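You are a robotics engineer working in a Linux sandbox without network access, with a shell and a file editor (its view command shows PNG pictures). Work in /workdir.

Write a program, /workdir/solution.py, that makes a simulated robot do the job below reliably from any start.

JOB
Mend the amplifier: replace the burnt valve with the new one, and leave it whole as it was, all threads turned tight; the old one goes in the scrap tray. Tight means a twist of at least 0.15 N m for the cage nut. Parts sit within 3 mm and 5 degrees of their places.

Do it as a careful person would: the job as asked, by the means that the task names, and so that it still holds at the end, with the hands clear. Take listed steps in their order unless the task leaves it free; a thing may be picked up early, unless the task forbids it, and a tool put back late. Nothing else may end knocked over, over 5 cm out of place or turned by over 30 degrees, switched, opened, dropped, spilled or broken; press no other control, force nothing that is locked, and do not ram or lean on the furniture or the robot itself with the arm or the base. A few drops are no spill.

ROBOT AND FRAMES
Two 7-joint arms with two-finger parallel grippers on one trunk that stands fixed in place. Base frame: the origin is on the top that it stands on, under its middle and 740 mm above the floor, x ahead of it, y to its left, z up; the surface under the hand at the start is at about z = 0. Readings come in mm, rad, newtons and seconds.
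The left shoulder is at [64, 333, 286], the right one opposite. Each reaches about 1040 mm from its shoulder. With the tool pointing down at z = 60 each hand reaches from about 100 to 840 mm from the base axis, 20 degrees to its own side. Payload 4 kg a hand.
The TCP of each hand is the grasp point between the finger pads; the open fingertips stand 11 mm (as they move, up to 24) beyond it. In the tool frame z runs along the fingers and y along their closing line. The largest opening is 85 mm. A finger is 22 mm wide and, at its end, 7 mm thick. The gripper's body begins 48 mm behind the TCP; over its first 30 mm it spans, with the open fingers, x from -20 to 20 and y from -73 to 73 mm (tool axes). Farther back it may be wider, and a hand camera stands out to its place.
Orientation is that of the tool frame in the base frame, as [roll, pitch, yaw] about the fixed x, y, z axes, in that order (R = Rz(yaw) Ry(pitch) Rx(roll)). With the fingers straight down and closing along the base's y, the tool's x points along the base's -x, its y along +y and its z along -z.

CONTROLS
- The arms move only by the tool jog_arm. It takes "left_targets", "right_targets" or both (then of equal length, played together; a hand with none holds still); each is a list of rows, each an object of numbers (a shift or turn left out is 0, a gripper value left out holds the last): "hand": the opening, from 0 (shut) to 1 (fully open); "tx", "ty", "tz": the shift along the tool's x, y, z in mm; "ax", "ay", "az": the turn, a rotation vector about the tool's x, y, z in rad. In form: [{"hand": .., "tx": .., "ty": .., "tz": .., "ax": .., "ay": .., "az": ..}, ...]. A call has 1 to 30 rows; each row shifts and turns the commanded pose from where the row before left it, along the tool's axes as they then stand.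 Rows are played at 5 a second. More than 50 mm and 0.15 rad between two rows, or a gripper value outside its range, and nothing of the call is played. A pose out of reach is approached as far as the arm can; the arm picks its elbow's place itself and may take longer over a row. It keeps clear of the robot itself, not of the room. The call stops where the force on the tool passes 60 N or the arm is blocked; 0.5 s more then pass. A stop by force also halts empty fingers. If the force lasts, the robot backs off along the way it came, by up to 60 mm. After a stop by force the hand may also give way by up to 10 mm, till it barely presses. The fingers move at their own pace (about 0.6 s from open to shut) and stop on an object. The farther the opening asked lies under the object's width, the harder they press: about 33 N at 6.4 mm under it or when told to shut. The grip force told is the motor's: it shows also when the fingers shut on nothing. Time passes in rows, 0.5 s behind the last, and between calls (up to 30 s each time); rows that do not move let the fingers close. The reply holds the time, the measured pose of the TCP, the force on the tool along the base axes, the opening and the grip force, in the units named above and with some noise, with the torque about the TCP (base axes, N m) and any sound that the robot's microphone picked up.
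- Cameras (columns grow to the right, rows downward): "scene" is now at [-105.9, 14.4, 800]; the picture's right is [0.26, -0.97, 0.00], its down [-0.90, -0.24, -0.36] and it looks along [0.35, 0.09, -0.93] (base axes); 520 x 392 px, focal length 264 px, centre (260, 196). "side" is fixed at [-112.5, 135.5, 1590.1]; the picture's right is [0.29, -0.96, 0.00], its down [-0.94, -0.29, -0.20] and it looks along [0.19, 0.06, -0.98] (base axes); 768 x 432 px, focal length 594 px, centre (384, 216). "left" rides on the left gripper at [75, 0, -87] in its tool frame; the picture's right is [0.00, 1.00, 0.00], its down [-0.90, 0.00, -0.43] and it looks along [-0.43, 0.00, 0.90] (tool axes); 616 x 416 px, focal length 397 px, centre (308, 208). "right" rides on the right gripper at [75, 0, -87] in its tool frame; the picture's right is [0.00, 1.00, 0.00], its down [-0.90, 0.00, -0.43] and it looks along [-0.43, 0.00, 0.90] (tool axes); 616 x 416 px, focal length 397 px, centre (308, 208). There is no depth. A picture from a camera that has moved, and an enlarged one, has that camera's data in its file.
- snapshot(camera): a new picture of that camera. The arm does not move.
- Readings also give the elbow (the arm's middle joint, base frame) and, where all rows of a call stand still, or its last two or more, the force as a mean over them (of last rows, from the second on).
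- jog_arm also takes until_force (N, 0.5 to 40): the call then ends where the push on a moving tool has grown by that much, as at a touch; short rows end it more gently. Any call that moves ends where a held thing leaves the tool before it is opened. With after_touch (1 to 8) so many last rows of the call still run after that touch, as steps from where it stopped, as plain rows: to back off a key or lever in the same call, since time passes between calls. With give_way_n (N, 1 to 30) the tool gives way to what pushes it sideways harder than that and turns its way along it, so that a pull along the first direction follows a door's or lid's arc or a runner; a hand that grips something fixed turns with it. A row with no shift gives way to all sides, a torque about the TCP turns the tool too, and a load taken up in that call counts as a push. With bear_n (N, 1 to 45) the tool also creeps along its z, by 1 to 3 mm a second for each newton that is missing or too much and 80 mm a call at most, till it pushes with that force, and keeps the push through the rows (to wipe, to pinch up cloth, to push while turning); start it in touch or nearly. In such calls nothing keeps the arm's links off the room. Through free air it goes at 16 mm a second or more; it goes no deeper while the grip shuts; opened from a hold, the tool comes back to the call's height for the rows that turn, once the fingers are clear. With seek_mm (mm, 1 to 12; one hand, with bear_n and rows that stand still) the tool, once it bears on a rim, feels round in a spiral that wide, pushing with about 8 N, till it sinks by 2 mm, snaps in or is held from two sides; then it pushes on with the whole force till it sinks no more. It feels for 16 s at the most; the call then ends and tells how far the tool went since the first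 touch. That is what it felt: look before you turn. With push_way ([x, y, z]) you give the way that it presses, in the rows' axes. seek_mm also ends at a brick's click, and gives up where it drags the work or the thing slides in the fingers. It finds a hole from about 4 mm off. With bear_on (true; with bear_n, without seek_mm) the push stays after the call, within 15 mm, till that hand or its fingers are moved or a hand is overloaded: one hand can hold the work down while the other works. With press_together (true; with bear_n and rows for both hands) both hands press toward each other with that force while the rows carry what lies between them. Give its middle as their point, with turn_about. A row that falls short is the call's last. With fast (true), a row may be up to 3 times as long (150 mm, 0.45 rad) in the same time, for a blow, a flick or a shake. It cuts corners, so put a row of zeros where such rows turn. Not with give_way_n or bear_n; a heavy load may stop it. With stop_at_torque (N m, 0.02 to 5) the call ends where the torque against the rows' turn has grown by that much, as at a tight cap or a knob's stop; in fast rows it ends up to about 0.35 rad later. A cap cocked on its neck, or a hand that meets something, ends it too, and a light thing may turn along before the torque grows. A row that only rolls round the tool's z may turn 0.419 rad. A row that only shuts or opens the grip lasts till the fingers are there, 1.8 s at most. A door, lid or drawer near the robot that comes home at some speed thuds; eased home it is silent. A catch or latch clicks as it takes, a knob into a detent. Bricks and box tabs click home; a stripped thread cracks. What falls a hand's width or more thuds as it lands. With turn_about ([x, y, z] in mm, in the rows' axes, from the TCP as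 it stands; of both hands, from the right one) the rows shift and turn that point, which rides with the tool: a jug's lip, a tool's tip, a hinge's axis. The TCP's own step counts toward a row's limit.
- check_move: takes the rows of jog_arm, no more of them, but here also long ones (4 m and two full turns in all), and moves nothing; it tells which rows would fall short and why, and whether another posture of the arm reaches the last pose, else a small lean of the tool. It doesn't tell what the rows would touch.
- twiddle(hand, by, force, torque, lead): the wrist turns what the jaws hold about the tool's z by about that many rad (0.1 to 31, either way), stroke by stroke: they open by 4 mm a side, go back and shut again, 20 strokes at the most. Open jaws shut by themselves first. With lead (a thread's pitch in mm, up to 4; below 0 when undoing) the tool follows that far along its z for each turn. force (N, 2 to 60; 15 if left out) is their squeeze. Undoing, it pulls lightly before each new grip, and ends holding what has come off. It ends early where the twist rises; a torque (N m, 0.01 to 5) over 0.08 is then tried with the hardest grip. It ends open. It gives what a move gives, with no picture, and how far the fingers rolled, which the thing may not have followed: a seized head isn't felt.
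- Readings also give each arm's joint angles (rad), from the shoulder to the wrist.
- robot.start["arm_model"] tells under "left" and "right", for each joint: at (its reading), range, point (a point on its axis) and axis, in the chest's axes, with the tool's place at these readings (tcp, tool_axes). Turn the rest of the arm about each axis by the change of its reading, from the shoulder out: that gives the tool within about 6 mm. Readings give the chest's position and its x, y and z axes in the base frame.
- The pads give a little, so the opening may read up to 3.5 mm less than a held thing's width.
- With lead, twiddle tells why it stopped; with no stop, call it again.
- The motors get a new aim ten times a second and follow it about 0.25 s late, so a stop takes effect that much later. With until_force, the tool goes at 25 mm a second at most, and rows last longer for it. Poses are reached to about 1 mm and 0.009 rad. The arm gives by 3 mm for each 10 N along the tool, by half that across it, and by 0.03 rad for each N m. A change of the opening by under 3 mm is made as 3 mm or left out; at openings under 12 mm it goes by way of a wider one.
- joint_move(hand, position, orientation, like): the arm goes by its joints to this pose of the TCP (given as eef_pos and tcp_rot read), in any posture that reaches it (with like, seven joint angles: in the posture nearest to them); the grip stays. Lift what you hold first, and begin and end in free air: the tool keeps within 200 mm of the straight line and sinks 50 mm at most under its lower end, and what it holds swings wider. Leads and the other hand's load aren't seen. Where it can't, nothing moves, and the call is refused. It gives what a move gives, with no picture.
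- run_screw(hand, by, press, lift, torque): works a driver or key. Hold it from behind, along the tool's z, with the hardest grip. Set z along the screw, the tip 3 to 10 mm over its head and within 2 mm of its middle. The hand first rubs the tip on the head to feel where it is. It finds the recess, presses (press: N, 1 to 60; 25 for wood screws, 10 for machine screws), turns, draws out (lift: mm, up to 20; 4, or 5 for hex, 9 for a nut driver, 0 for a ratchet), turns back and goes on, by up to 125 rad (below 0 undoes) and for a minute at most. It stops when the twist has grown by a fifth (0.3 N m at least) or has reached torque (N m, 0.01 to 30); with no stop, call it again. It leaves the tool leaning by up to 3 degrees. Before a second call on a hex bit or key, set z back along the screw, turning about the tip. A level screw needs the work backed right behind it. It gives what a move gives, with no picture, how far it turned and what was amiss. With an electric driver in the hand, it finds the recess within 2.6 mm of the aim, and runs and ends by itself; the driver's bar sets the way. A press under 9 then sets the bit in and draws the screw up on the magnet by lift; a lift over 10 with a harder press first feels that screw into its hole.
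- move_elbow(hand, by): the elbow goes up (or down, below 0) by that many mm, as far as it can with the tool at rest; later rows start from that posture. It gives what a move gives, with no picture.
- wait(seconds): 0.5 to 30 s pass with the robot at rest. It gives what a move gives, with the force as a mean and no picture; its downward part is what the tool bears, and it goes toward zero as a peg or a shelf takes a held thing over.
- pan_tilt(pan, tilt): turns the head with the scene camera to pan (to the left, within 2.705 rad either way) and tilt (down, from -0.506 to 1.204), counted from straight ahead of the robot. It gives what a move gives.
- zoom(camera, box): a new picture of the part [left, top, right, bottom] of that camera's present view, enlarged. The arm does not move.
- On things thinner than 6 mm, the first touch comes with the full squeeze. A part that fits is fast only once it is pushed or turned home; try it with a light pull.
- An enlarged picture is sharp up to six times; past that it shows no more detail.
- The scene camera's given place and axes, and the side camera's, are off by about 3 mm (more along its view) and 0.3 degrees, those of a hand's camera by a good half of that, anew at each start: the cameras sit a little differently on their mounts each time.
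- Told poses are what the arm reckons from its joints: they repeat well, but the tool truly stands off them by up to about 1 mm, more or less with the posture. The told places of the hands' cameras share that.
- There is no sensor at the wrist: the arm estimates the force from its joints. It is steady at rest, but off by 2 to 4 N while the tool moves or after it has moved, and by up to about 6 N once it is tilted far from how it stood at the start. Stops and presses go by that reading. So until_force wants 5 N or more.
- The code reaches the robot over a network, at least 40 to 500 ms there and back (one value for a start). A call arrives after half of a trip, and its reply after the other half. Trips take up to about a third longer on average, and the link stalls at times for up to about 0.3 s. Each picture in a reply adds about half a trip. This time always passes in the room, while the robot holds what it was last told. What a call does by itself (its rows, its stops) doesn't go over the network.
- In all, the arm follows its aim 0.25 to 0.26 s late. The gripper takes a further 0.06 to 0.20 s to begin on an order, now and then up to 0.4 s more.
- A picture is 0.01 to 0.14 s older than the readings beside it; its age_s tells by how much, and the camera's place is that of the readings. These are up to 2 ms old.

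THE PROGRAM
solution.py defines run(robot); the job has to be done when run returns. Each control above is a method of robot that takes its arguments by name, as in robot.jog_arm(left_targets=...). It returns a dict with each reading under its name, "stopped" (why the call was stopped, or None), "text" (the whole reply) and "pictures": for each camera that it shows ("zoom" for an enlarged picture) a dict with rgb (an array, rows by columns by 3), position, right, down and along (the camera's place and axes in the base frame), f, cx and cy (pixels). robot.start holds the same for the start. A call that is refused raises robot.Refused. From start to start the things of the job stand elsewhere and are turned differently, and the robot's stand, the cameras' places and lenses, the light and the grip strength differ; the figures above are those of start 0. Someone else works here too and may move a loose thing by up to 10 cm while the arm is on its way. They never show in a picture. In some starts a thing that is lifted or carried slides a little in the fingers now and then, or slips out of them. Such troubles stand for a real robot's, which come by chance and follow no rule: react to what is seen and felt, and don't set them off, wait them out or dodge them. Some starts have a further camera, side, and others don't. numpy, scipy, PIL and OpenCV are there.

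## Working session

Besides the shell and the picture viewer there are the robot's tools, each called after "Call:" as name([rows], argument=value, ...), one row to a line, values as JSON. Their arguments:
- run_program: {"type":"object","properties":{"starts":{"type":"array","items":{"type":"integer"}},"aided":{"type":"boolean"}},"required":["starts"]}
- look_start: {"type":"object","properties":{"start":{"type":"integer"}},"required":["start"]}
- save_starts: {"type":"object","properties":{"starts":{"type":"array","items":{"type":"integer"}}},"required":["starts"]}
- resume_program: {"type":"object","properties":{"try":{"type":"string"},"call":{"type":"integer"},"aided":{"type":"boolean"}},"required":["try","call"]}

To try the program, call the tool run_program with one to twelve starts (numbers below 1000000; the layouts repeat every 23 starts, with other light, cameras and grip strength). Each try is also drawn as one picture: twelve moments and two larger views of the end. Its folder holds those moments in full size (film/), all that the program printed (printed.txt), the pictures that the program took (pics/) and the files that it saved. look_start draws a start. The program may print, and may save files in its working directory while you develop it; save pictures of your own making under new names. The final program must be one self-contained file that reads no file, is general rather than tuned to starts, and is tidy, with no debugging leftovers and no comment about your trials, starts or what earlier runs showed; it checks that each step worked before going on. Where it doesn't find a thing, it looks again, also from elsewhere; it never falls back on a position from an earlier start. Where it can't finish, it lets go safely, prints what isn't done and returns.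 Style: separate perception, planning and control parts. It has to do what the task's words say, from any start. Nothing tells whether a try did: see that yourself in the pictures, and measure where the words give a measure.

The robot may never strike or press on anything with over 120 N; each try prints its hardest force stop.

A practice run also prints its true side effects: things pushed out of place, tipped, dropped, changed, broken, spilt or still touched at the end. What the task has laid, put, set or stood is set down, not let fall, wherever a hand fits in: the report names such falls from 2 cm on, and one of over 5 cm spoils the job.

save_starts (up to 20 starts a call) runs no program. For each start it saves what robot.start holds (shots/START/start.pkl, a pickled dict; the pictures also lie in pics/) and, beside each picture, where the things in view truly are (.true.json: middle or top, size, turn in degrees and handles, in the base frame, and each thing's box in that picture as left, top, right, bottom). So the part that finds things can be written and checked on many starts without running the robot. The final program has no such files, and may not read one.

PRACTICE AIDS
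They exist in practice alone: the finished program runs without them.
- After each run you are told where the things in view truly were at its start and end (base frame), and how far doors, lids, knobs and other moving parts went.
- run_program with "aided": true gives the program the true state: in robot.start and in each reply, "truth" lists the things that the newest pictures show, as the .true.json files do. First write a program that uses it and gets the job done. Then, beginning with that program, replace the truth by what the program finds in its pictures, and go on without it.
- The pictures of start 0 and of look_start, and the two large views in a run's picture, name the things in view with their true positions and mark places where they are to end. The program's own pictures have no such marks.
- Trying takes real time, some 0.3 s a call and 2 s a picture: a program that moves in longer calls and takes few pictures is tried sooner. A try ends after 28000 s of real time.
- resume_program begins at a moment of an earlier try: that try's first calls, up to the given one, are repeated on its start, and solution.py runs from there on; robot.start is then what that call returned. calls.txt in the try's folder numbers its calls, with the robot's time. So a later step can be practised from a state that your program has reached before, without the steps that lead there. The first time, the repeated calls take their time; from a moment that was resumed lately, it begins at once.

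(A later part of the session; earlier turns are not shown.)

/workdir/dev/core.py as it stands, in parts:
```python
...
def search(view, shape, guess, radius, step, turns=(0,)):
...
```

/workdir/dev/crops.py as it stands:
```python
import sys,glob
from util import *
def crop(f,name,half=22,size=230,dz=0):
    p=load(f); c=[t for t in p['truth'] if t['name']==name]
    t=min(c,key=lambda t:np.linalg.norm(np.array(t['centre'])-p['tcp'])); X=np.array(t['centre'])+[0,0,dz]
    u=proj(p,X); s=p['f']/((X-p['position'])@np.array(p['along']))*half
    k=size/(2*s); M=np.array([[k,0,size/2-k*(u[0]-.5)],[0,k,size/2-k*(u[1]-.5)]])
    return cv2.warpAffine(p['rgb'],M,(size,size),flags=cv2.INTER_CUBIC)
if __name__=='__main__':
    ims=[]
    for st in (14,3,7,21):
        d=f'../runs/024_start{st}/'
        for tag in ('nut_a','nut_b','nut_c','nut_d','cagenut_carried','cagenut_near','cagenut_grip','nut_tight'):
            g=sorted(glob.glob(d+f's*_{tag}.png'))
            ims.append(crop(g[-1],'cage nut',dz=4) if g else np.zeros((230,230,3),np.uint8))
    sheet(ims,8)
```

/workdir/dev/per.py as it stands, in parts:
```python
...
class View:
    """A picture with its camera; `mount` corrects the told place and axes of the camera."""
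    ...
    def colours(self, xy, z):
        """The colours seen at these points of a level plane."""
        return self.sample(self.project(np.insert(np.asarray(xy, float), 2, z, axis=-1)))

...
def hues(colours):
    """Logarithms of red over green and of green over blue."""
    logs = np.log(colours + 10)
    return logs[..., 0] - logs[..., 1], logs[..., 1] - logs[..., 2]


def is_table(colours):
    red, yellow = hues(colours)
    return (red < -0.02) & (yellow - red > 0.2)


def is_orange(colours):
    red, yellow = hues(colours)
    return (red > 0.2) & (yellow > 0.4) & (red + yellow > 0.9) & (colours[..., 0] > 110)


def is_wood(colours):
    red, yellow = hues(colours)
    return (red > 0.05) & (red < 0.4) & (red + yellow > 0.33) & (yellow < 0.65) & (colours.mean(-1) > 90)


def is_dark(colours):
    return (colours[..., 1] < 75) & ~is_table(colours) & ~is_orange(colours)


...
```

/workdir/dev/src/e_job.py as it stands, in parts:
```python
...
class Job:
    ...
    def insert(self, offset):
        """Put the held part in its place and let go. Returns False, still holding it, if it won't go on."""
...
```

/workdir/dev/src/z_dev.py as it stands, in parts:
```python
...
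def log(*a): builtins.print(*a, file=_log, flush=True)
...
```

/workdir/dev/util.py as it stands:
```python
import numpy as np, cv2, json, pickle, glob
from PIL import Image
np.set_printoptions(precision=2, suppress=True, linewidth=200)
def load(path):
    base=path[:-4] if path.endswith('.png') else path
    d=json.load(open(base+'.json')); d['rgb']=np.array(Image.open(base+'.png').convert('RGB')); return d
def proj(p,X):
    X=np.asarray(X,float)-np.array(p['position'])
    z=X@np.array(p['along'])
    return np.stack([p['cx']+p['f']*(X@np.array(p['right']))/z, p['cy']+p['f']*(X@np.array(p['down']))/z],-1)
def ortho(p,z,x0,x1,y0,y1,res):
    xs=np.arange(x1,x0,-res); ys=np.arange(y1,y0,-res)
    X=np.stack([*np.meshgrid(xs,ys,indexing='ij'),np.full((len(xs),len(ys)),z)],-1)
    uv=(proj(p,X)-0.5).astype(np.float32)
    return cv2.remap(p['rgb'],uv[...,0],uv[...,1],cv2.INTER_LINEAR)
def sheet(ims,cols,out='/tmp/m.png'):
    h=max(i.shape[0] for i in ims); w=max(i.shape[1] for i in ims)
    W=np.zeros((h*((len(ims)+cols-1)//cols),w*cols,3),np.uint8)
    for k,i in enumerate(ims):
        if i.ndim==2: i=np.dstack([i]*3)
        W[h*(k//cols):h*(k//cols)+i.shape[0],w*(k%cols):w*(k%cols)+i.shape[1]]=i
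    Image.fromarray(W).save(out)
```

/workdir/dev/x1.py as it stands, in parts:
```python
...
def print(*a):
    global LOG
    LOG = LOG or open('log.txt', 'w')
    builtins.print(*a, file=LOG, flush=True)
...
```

View /workdir/runs/027_start31/film.png

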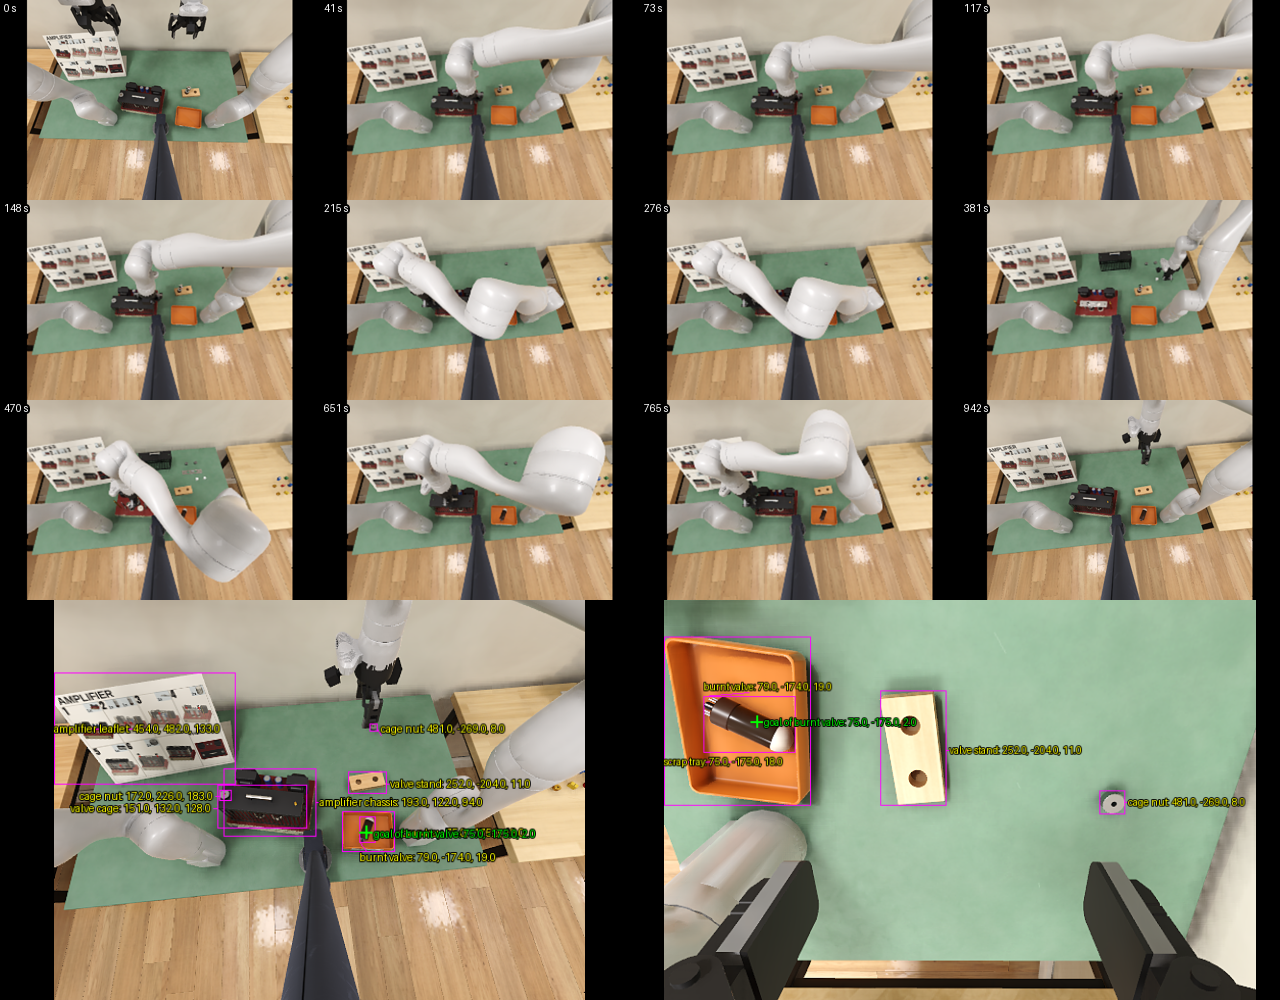

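```bash
cd /workdir; cat > dev/q.py <<'E'
import re,sys,glob,numpy as np
np.set_printoptions(precision=1,suppress=True,linewidth=200)
for d in sys.argv[1:]:
    last=None; ctx=''; print(d)
    for l in open(d+'/log.txt'):
        if l.startswith('CALL') and any(k in l for k in('take_off','put_back','scrap','plug','lay_in')): ctx=l[5:40].strip()
        m=re.search(r'#(\d+) \[([\d.]+)\] (\w+).* p=\[([^]]*)\].* q=\[([^]]*)\]',l)
        if m:
            q=np.array(m[5].split(),float); p=np.array(m[4].split(),float)
            if last is not None and (q[1]>0)!=(last[0][1]>0): print('  ',m[1],m[3],ctx,last[1],last[0][:4],'->',p,q[:4])
            last=q,p
E
python3 dev/q.py runs/027_start{29,31,28,34} | cut -c1-190; python3 -c "
import pickle
s=pickle.load(open('/workdir/shots/0/start.pkl','rb'))
m=s['arm_model']['right']; print(m['range']); print(m['point']); print(m['axis']); print(m['at'])"; cat dev/kin.py
```

```text
runs/027_start29
   190 jog_arm lay_in_tray () [205.8  92.5 165.4] [ 0.7  0.6 -0.8  1.7] -> [ 132.7 -192.1  289.4] [ 0.2 -0.4 -0.5  2.2]
   194 jog_arm lay_in_tray () [ 133.  -192.1  239.3] [ 0.3 -0.1 -0.1  2.3] -> [  80.7 -171.5   94.7] [ 0.1  0.8 -0.2  2.4]
   199 jog_arm lay_in_tray () [ 103.6 -180.   109. ] [-0.1  0.8 -0.4  2.4] -> [ 129.4 -189.1  239.9] [-0.1 -0.1 -0.5  2.3]
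runs/027_start31
   21 jog_arm  [122.8  26.4 217.9] [1.7 0.2 0.4 1.9] -> [ 250.8 -205.4  173.4] [ 1.5 -0.   0.9  2.4]
   23 jog_arm take_off (cage nut, -96.00) [ 250.8 -205.4  173.4] [ 1.5 -0.   0.9  2.4] -> [126.7  26.4 242.8] [1.7 0.2 0.4 1.9]
   190 jog_arm lay_in_tray () [136.3  94.8 162.5] [ 0.9  0.6 -0.7  1.8] -> [ 134.4 -210.6  290.4] [ 0.8 -0.4 -0.1  2.2]
   194 jog_arm lay_in_tray () [ 135.1 -210.3  239.9] [ 0.9 -0.2  0.5  2.3] -> [  93.8 -184.5   95.2] [0.2 0.8 0.1 2.5]
   199 jog_arm lay_in_tray () [ 116.1 -196.9  108.5] [-0.3  0.8 -0.4  2.4] -> [ 138.7 -209.4  239.7] [-0.3 -0.1 -0.5  2.3]
   260 jog_arm put_back (clamp cap, 64.00) [139.2 122.4 208.1] [-1.1 -0.7 -2.   1.6] -> [ 341.  -377.8  117.8] [-0.7  0.3 -0.6  2.3]
   305 jog_arm put_back (clamp cap, -64.00) [ 338.1 -320.    57.4] [-0.6  0.6 -0.8  2.4] -> [128.4  57.7 209.5] [-1.2 -0.4 -2.3  1.8]
runs/027_start28
   500 jog_arm put_back (cage nut, -96.00) [188.5  64.4 268. ] [ 1.2  0.3 -0.1  1.6] -> [ 299.7 -149.6  330.6] [ 0.7 -0.   0.1  1.8]
runs/027_start34
   459 jog_arm put_back (cage nut, -96.00) [142.4  42.3 268.2] [ 0.9  0.3 -0.5  1.7] -> [ 300.4 -149.8  330.3] [ 0.4 -0.  -0.2  1.8]
[[-3.05433, 3.05433], [-2.19911, 2.19911], [-3.05433, 3.05433], [0.03491, 2.53073], [-3.05433, 3.05433], [-2.04204, 2.04204], [-3.05433, 3.05433]]
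[[60.0, -330.0, -128.3], [63.6, -334.0, 0.0], [114.5, -296.2, 200.7], [156.9, -249.0, 401.4], [299.3, -110.8, 465.4], [373.8, -42.9, 498.0], [373.7, -42.6, 330.5]]
[[0.0, 0.0, 1.0], [-0.6734, 0.7393, 0.0], [-0.2216, -0.2018, -0.954], [-0.6729, 0.7398, -0.0002], [-0.704, -0.6404, -0.3071], [-0.673, 0.7396, 0.0003], [-0.0005, -0.0009, 1.0]]
[0.7388, 0.30439, 0.0007, 0.95435, -0.00052, 1.88199, 2.40349]
import numpy as np, pickle, json
from scipy.spatial.transform import Rotation as Rot
np.set_printoptions(precision=2, suppress=True, linewidth=200)
class Kin:
    def __init__(s, start, h):
        m=start['arm_model'][h]; c=np.array(start['chest position'])
        s.q0=np.array(m['at']); s.lim=np.array(m['range']); s.pt=np.array(m['point'])+c; s.ax=np.array(m['axis']); s.ax/=np.linalg.norm(s.ax,axis=1)[:,None]
        s.tcp=np.array(m['tcp'])+c; s.R=np.array(m['tool_axes']).T
    def fk(s,q):
        R=np.eye(3); t=np.zeros(3); P=[];A=[]
        for i in range(7):
            p=R@s.pt[i]+t; a=R@s.ax[i]; P.append(p);A.append(a)
            D=Rot.from_rotvec(a*(q[i]-s.q0[i])).as_matrix()
            R=D@R; t=D@(t-p)+p
        return R@s.tcp+t, R@s.R, np.array(P), np.array(A)
    def ik(s,p,R,q,it=60,pref=None):
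        q=np.array(q,float)
        for _ in range(it):
            pp,RR,P,A=s.fk(q)
            e=np.r_[(p-pp)/300, Rot.from_matrix(R@RR.T).as_rotvec()]
            J=np.vstack([np.cross(A,pp-P).T/300,A.T])
            Ji=J.T@np.linalg.inv(J@J.T+1e-4*np.eye(6))
            dq=Ji@e
            g=np.zeros(7); g[2]=-0.3*q[2]
            dq+=(np.eye(7)-Ji@J)@g
            q=np.clip(q+dq*min(1,0.4/np.abs(dq).max()),s.lim[:,0],s.lim[:,1])
        pp,RR,P,A=s.fk(q)
        return q,np.linalg.norm(pp-p),np.linalg.norm(Rot.from_matrix(R@RR.T).as_rotvec())
def down(yaw,tilt=0):
    return Rot.from_euler('z', yaw).as_matrix() @ Rot.from_euler('y',-tilt).as_matrix() @ np.diag([1., -1., -1.])
if __name__=='__main__':
    st=pickle.load(open('../shots/0/start.pkl','rb'))
    k=Kin(st,'right')
    print(k.fk([0.606, 0.424, -1.025, 1.777, 0.394, 1.166, -0.147])[:2])
    for T in [(30,-180),(55,-155),(90,-175),(135,-132),(183,-127),(154,-98)]:
        print('tray',T)
        for yaw in range(-60,241,20):
            y=np.radians(yaw)
            p=np.array([T[0]-25*np.cos(y),T[1]-25*np.sin(y),52])
            q=np.array([1.4,0,0,2.2,0,0.9,y-1.4])
            q,_,_=k.ik(p+[0,0,200],down(y),q,20)
            for f in np.linspace(0,1,5):
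                q,e,a=k.ik(p+[0,0,200*(1-f)],down(y,np.radians(55)*f),q,12)
            print('  ',yaw,q,round(e,1),round(a,2),k.fk(q)[2][[3,5]].round().tolist())
```

```bash
cd /workdir/dev; cat > /tmp/t.py <<'E'
import sys; sys.path.insert(0,'/workdir/dev')
from util import *
from per import *
ims=[]
for d in ['027_start40','027_start28','027_start35']:
    p=load('../runs/'+d+'/s001'); v=View(p); ims.append(p['rgb'])
    im=np.zeros_like(p['rgb']); c=v.image
    im[is_table(c)]=(0,160,0); im[is_wood(c)]=(200,200,100); im[is_orange(c)]=(255,100,0); im[is_dark(c)]=(0,0,255); ims.append(im)
    for t in p['truth']:
        if 'centre' in t and ('tray' in t['name'] or 'stand' in t['name']):
            col=v.colours(np.array([t['centre'][:2]]),20); print(d,t['name'],col,hues(col))
    col=v.colours(np.array([[450,-200.]]),0); print('table',col,hues(col))
sheet(ims[::2]+ims[1::2],3)
E
python3 /tmp/t.py
```

```text
027_start40 valve stand [[96.05 73.51 45.02]] (array([0.24], dtype=float32), array([0.42], dtype=float32))
table [[46.53 60.12 42.17]] (array([-0.22], dtype=float32), array([0.3], dtype=float32))
027_start28 valve stand [[185.15 137.99  82.04]] (array([0.28], dtype=float32), array([0.47], dtype=float32))
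table [[109.16 133.33  96.98]] (array([-0.18], dtype=float32), array([0.29], dtype=float32))
027_start35 valve stand [[147.24 104.81  53.37]] (array([0.31], dtype=float32), array([0.59], dtype=float32))
table [[ 91.5  114.41  75.28]] (array([-0.2], dtype=float32), array([0.38], dtype=float32))
```

View /tmp/m.png

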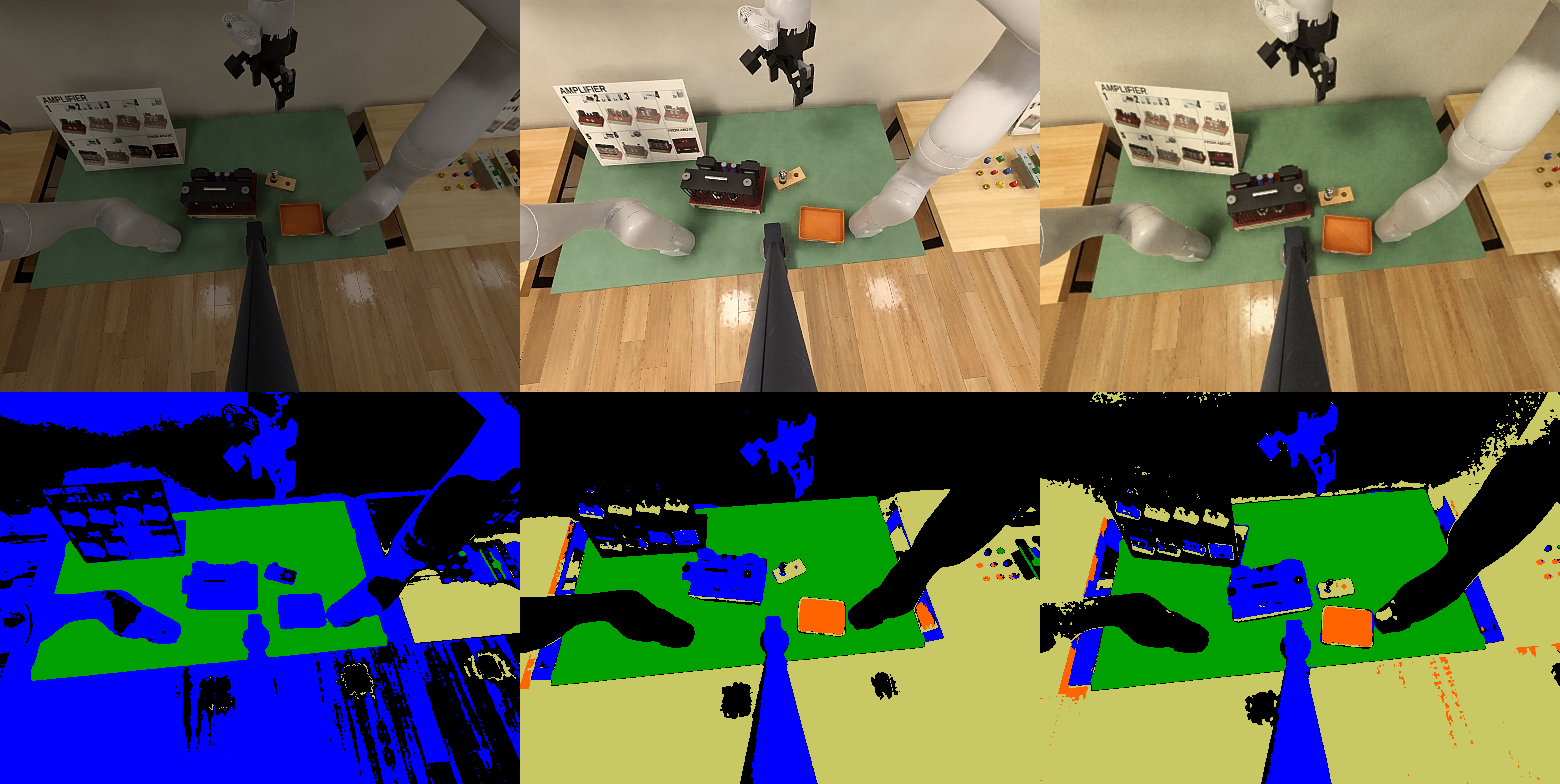

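Call:
save_starts(starts=[100,101,102,103,104,105,106,107,108,109,110,111,112,113,114,115,116,117,118,119])

```text
shots/100: start.pkl, pics/000_scene.true.json, pics/000_right.true.json, pics/000_left.true.json, pics/000_side.true.json
shots/101: start.pkl, pics/000_scene.true.json, pics/000_right.true.json, pics/000_left.true.json, pics/000_side.true.json
shots/102: start.pkl, pics/000_scene.true.json, pics/000_right.true.json, pics/000_left.true.json, pics/000_side.true.json
shots/103: start.pkl, pics/000_scene.true.json, pics/000_right.true.json, pics/000_left.true.json, pics/000_side.true.json
shots/104: start.pkl, pics/000_scene.true.json, pics/000_right.true.json, pics/000_left.true.json, pics/000_side.true.json
shots/105: start.pkl, pics/000_scene.true.json, pics/000_right.true.json, pics/000_left.true.json, pics/000_side.true.json
shots/106: start.pkl, pics/000_scene.true.json, pics/000_right.true.json, pics/000_left.true.json, pics/000_side.true.json
shots/107: start.pkl, pics/000_scene.true.json, pics/000_right.true.json, pics/000_left.true.json, pics/000_side.true.json
shots/108: start.pkl, pics/000_scene.true.json, pics/000_right.true.json, pics/000_left.true.json, pics/000_side.true.json
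shots/109: start.pkl, pics/000_scene.true.json, pics/000_right.true.json, pics/000_left.true.json, pics/000_side.true.json
shots/110: start.pkl, pics/000_scene.true.json, pics/000_right.true.json, pics/000_left.true.json, pics/000_side.true.json
shots/111: start.pkl, pics/000_scene.true.json, pics/000_right.true.json, pics/000_left.true.json, pics/000_side.true.json
shots/112: start.pkl, pics/000_scene.true.json, pics/000_right.true.json, pics/000_left.true.json, pics/000_side.true.json
shots/113: start.pkl, pics/000_scene.true.json, pics/000_right.true.json, pics/000_left.true.json, pics/000_side.true.json
shots/114: start.pkl, pics/000_scene.true.json, pics/000_right.true.json, pics/000_left.true.json, pics/000_side.true.json
shots/115: start.pkl, pics/000_scene.true.json, pics/000_right.true.json, pics/000_left.true.json, pics/000_side.true.json
shots/116: start.pkl, pics/000_scene.true.json, pics/000_right.true.json, pics/000_left.true.json, pics/000_side.true.json
shots/117: start.pkl, pics/000_scene.true.json, pics/000_right.true.json, pics/000_left.true.json, pics/000_side.true.json
shots/118: start.pkl, pics/000_scene.true.json, pics/000_right.true.json, pics/000_left.true.json, pics/000_side.true.json
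shots/119: start.pkl, pics/000_scene.true.json, pics/000_right.true.json, pics/000_left.true.json, pics/000_side.true.json
```

Call:
save_starts(starts=[120,121,122,123,124,125,126,127,128,129,130,131,132,133,134,135,136,137,138,139])

```text
shots/120: start.pkl, pics/000_scene.true.json, pics/000_right.true.json, pics/000_left.true.json, pics/000_side.true.json
shots/121: start.pkl, pics/000_scene.true.json, pics/000_right.true.json, pics/000_left.true.json, pics/000_side.true.json
shots/122: start.pkl, pics/000_scene.true.json, pics/000_right.true.json, pics/000_left.true.json, pics/000_side.true.json
shots/123: start.pkl, pics/000_scene.true.json, pics/000_right.true.json, pics/000_left.true.json, pics/000_side.true.json
shots/124: start.pkl, pics/000_scene.true.json, pics/000_right.true.json, pics/000_left.true.json, pics/000_side.true.json
shots/125: start.pkl, pics/000_scene.true.json, pics/000_right.true.json, pics/000_left.true.json, pics/000_side.true.json
shots/126: start.pkl, pics/000_scene.true.json, pics/000_right.true.json, pics/000_left.true.json, pics/000_side.true.json
shots/127: start.pkl, pics/000_scene.true.json, pics/000_right.true.json, pics/000_left.true.json, pics/000_side.true.json
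shots/128: start.pkl, pics/000_scene.true.json, pics/000_right.true.json, pics/000_left.true.json, pics/000_side.true.json
shots/129: start.pkl, pics/000_scene.true.json, pics/000_right.true.json, pics/000_left.true.json, pics/000_side.true.json
shots/130: start.pkl, pics/000_scene.true.json, pics/000_right.true.json, pics/000_left.true.json, pics/000_side.true.json
shots/131: start.pkl, pics/000_scene.true.json, pics/000_right.true.json, pics/000_left.true.json, pics/000_side.true.json
shots/132: start.pkl, pics/000_scene.true.json, pics/000_right.true.json, pics/000_left.true.json, pics/000_side.true.json
shots/133: start.pkl, pics/000_scene.true.json, pics/000_right.true.json, pics/000_left.true.json, pics/000_side.true.json
shots/134: start.pkl, pics/000_scene.true.json, pics/000_right.true.json, pics/000_left.true.json, pics/000_side.true.json
shots/135: start.pkl, pics/000_scene.true.json, pics/000_right.true.json, pics/000_left.true.json, pics/000_side.true.json
shots/136: start.pkl, pics/000_scene.true.json, pics/000_right.true.json, pics/000_left.true.json, pics/000_side.true.json
shots/137: start.pkl, pics/000_scene.true.json, pics/000_right.true.json, pics/000_left.true.json, pics/000_side.true.json
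shots/138: start.pkl, pics/000_scene.true.json, pics/000_right.true.json, pics/000_left.true.json, pics/000_side.true.json
shots/139: start.pkl, pics/000_scene.true.json, pics/000_right.true.json, pics/000_left.true.json, pics/000_side.true.json
```

Call:
save_starts(starts=[140,141,142,143,144,145,146,147,148,149,150,151,152,153,154,155,156,157,158,159])

```text
shots/140: start.pkl, pics/000_scene.true.json, pics/000_right.true.json, pics/000_left.true.json, pics/000_side.true.json
shots/141: start.pkl, pics/000_scene.true.json, pics/000_right.true.json, pics/000_left.true.json, pics/000_side.true.json
shots/142: start.pkl, pics/000_scene.true.json, pics/000_right.true.json, pics/000_left.true.json, pics/000_side.true.json
shots/143: start.pkl, pics/000_scene.true.json, pics/000_right.true.json, pics/000_left.true.json, pics/000_side.true.json
shots/144: start.pkl, pics/000_scene.true.json, pics/000_right.true.json, pics/000_left.true.json, pics/000_side.true.json
shots/145: start.pkl, pics/000_scene.true.json, pics/000_right.true.json, pics/000_left.true.json, pics/000_side.true.json
shots/146: start.pkl, pics/000_scene.true.json, pics/000_right.true.json, pics/000_left.true.json, pics/000_side.true.json
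shots/147: start.pkl, pics/000_scene.true.json, pics/000_right.true.json, pics/000_left.true.json, pics/000_side.true.json
shots/148: start.pkl, pics/000_scene.true.json, pics/000_right.true.json, pics/000_left.true.json, pics/000_side.true.json
shots/149: start.pkl, pics/000_scene.true.json, pics/000_right.true.json, pics/000_left.true.json, pics/000_side.true.json
shots/150: start.pkl, pics/000_scene.true.json, pics/000_right.true.json, pics/000_left.true.json, pics/000_side.true.json
shots/151: start.pkl, pics/000_scene.true.json, pics/000_right.true.json, pics/000_left.true.json, pics/000_side.true.json
shots/152: start.pkl, pics/000_scene.true.json, pics/000_right.true.json, pics/000_left.true.json, pics/000_side.true.json
shots/153: start.pkl, pics/000_scene.true.json, pics/000_right.true.json, pics/000_left.true.json, pics/000_side.true.json
shots/154: start.pkl, pics/000_scene.true.json, pics/000_right.true.json, pics/000_left.true.json, pics/000_side.true.json
shots/155: start.pkl, pics/000_scene.true.json, pics/000_right.true.json, pics/000_left.true.json, pics/000_side.true.json
shots/156: start.pkl, pics/000_scene.true.json, pics/000_right.true.json, pics/000_left.true.json, pics/000_side.true.json
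shots/157: start.pkl, pics/000_scene.true.json, pics/000_right.true.json, pics/000_left.true.json, pics/000_side.true.json
shots/158: start.pkl, pics/000_scene.true.json, pics/000_right.true.json, pics/000_left.true.json, pics/000_side.true.json
shots/159: start.pkl, pics/000_scene.true.json, pics/000_right.true.json, pics/000_left.true.json, pics/000_side.true.json
```

```bash
cd /workdir/dev; cat t6.py; ls ../shots/100 ../shots/100/pics; cat > /tmp/t.py <<'E'
import sys; sys.path.insert(0,'/workdir/dev')
from util import *
from per import *
rows=[];ims=[]
for n in range(100,160):
    s=pickle.load(open(f'../shots/{n}/start.pkl','rb')); r=[n]
    for cam in ('scene','right'):
        v=View(s['pictures'][cam]); c=v.image; t=is_table(c); m=np.median(c[t],0); r+= [t.mean(),m[1],*hues(m)]
    rows.append(r+['side' in s['pictures']]); ims.append(cv2.resize(s['pictures']['scene']['rgb'],(156,118),interpolation=cv2.INTER_AREA))
rows=np.array(rows,float); print(np.percentile(rows,[0,5,25,50,75,95,100],axis=0)); sheet(ims,10)
E
python3 /tmp/t.py
```

```text
from geo import *
import os
S=[]
for f in sorted(glob.glob('../runs/02[24]_start*/s001_survey.png')):
    p=load(f); v=View(p); v.p=p; v.tcp=np.zeros(3); S.append(v)
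for k in range(23):
    st=pickle.load(open(f'../shots/{k}/start.pkl','rb')); p=dict(st['pictures']['scene'])
    t=json.load(open(glob.glob(f'../shots/{k}/pics/*scene.true.json')[0])); p['truth']=t if isinstance(t,list) else t['things']
    v=View(p); v.p=p; v.tcp=np.zeros(3); S.append(v)
if __name__=='__main__':
  out={}
  for v in S:
    def col(name,P):
        c=v.sample(v.project(np.array(P,float))[None])[0]; l=np.log(c+10); out.setdefault(name,[]).append(np.median(np.c_[l[:,0]-l[:,1],l[:,1]-l[:,2],c.mean(1)],0))
    def at(t,P): return np.array(P)@about_z(t['yaw']).T+[*t['centre'][:2],0]
    t=truth(v,'scrap tray')
    if t: col('tray',at(t,[(a,b,2) for a in(-30,0,30) for b in (-15,15)]))
    t=truth(v,'valve stand')
    if t: col('stand',at(t,[(a,b,22) for a in(50,10,0) for b in (-20,20)]))
    t=truth(v,'valve cage')
    if t:
        col('cage',at(t,[(a,b,176) for a in(-60,60) for b in (-15,15)])); col('red',at(t,[(a,b,55) for a in(124,) for b in (-30,0,30,50)]))
        col('red front',at(t,[(a,-45,30) for a in(-120,-80,80,120)]))
    col('table',[(x,y,0) for x in (420,480,540) for y in (-100,-200,-300,-380)])
  for k,a in out.items(): print(k,len(a),np.percentile(a,[0,10,50,90,100],axis=0).T.round(2).tolist())
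  sheet([v.picture['rgb'] for v in S[:12]],4)
../shots/100:
pics
start.pkl

../shots/100/pics:
000_left.json
000_left.png
000_left.true.json
000_right.json
000_right.png
000_right.true.json
000_scene.json
000_scene.png
000_scene.true.json
000_side.json
000_side.png
000_side.true.json
[[100.     0.13 107.07  -0.29   0.16   0.45 115.49  -0.28   0.16   1.  ]
 [102.95   0.14 113.05  -0.27   0.2    0.49 120.16  -0.27   0.21   1.  ]
 [114.75   0.15 125.04  -0.23   0.25   0.54 129.15  -0.24   0.24   1.  ]
 [129.5    0.17 131.56  -0.21   0.27   0.57 139.7   -0.21   0.27   1.  ]
 [144.25   0.2  137.47  -0.18   0.3    0.61 149.8   -0.19   0.29   1.  ]
 [156.05   0.23 148.19  -0.14   0.35   0.64 164.03  -0.16   0.32   1.  ]
 [159.     0.26 157.09  -0.13   0.37   0.67 183.05  -0.13   0.34   1.  ]]
```

View /tmp/m.png

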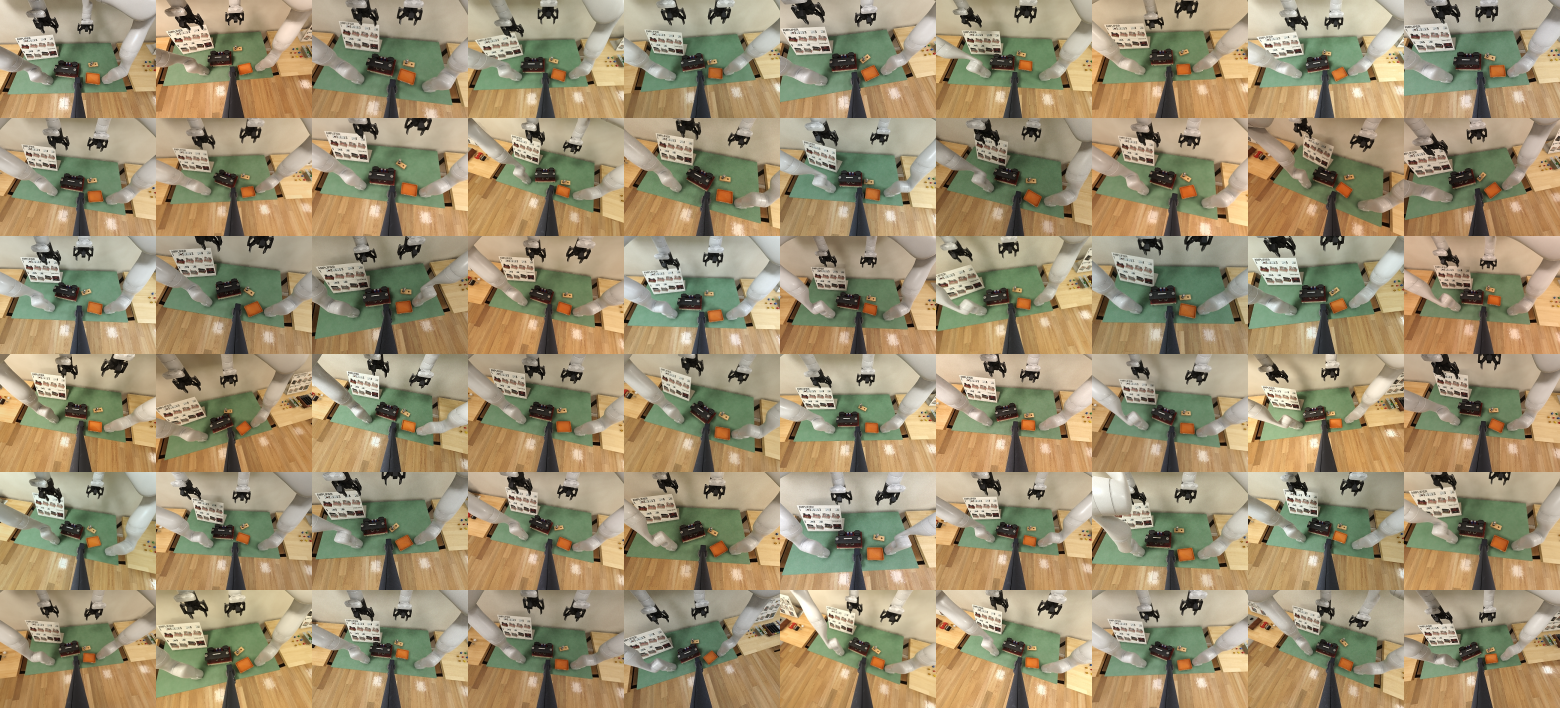

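```bash
cd /workdir/dev; cat > /tmp/c1.py <<'E'
import sys; sys.path.insert(0,'/workdir/dev')
from crops import *
ims=[]
for f,n,h in [('026_start23/s050','clamp cap',22),('026_start23/s051','clamp cap',22),('026_start23/s053','clamp cap',22),('026_start23/s055','clamp cap',22),('026_start23/s032','burnt valve',60),('026_start23/s034','new valve',55),('026_start23/s042','valve clamp',85),('026_start23/s062','valve cage',140)]:
    try: ims.append(crop('../runs/'+f,n,half=h,size=330))
    except Exception as e: print(f,e)
sheet(ims,4)
E
python3 /tmp/c1.py
```

```text
(no output)
```

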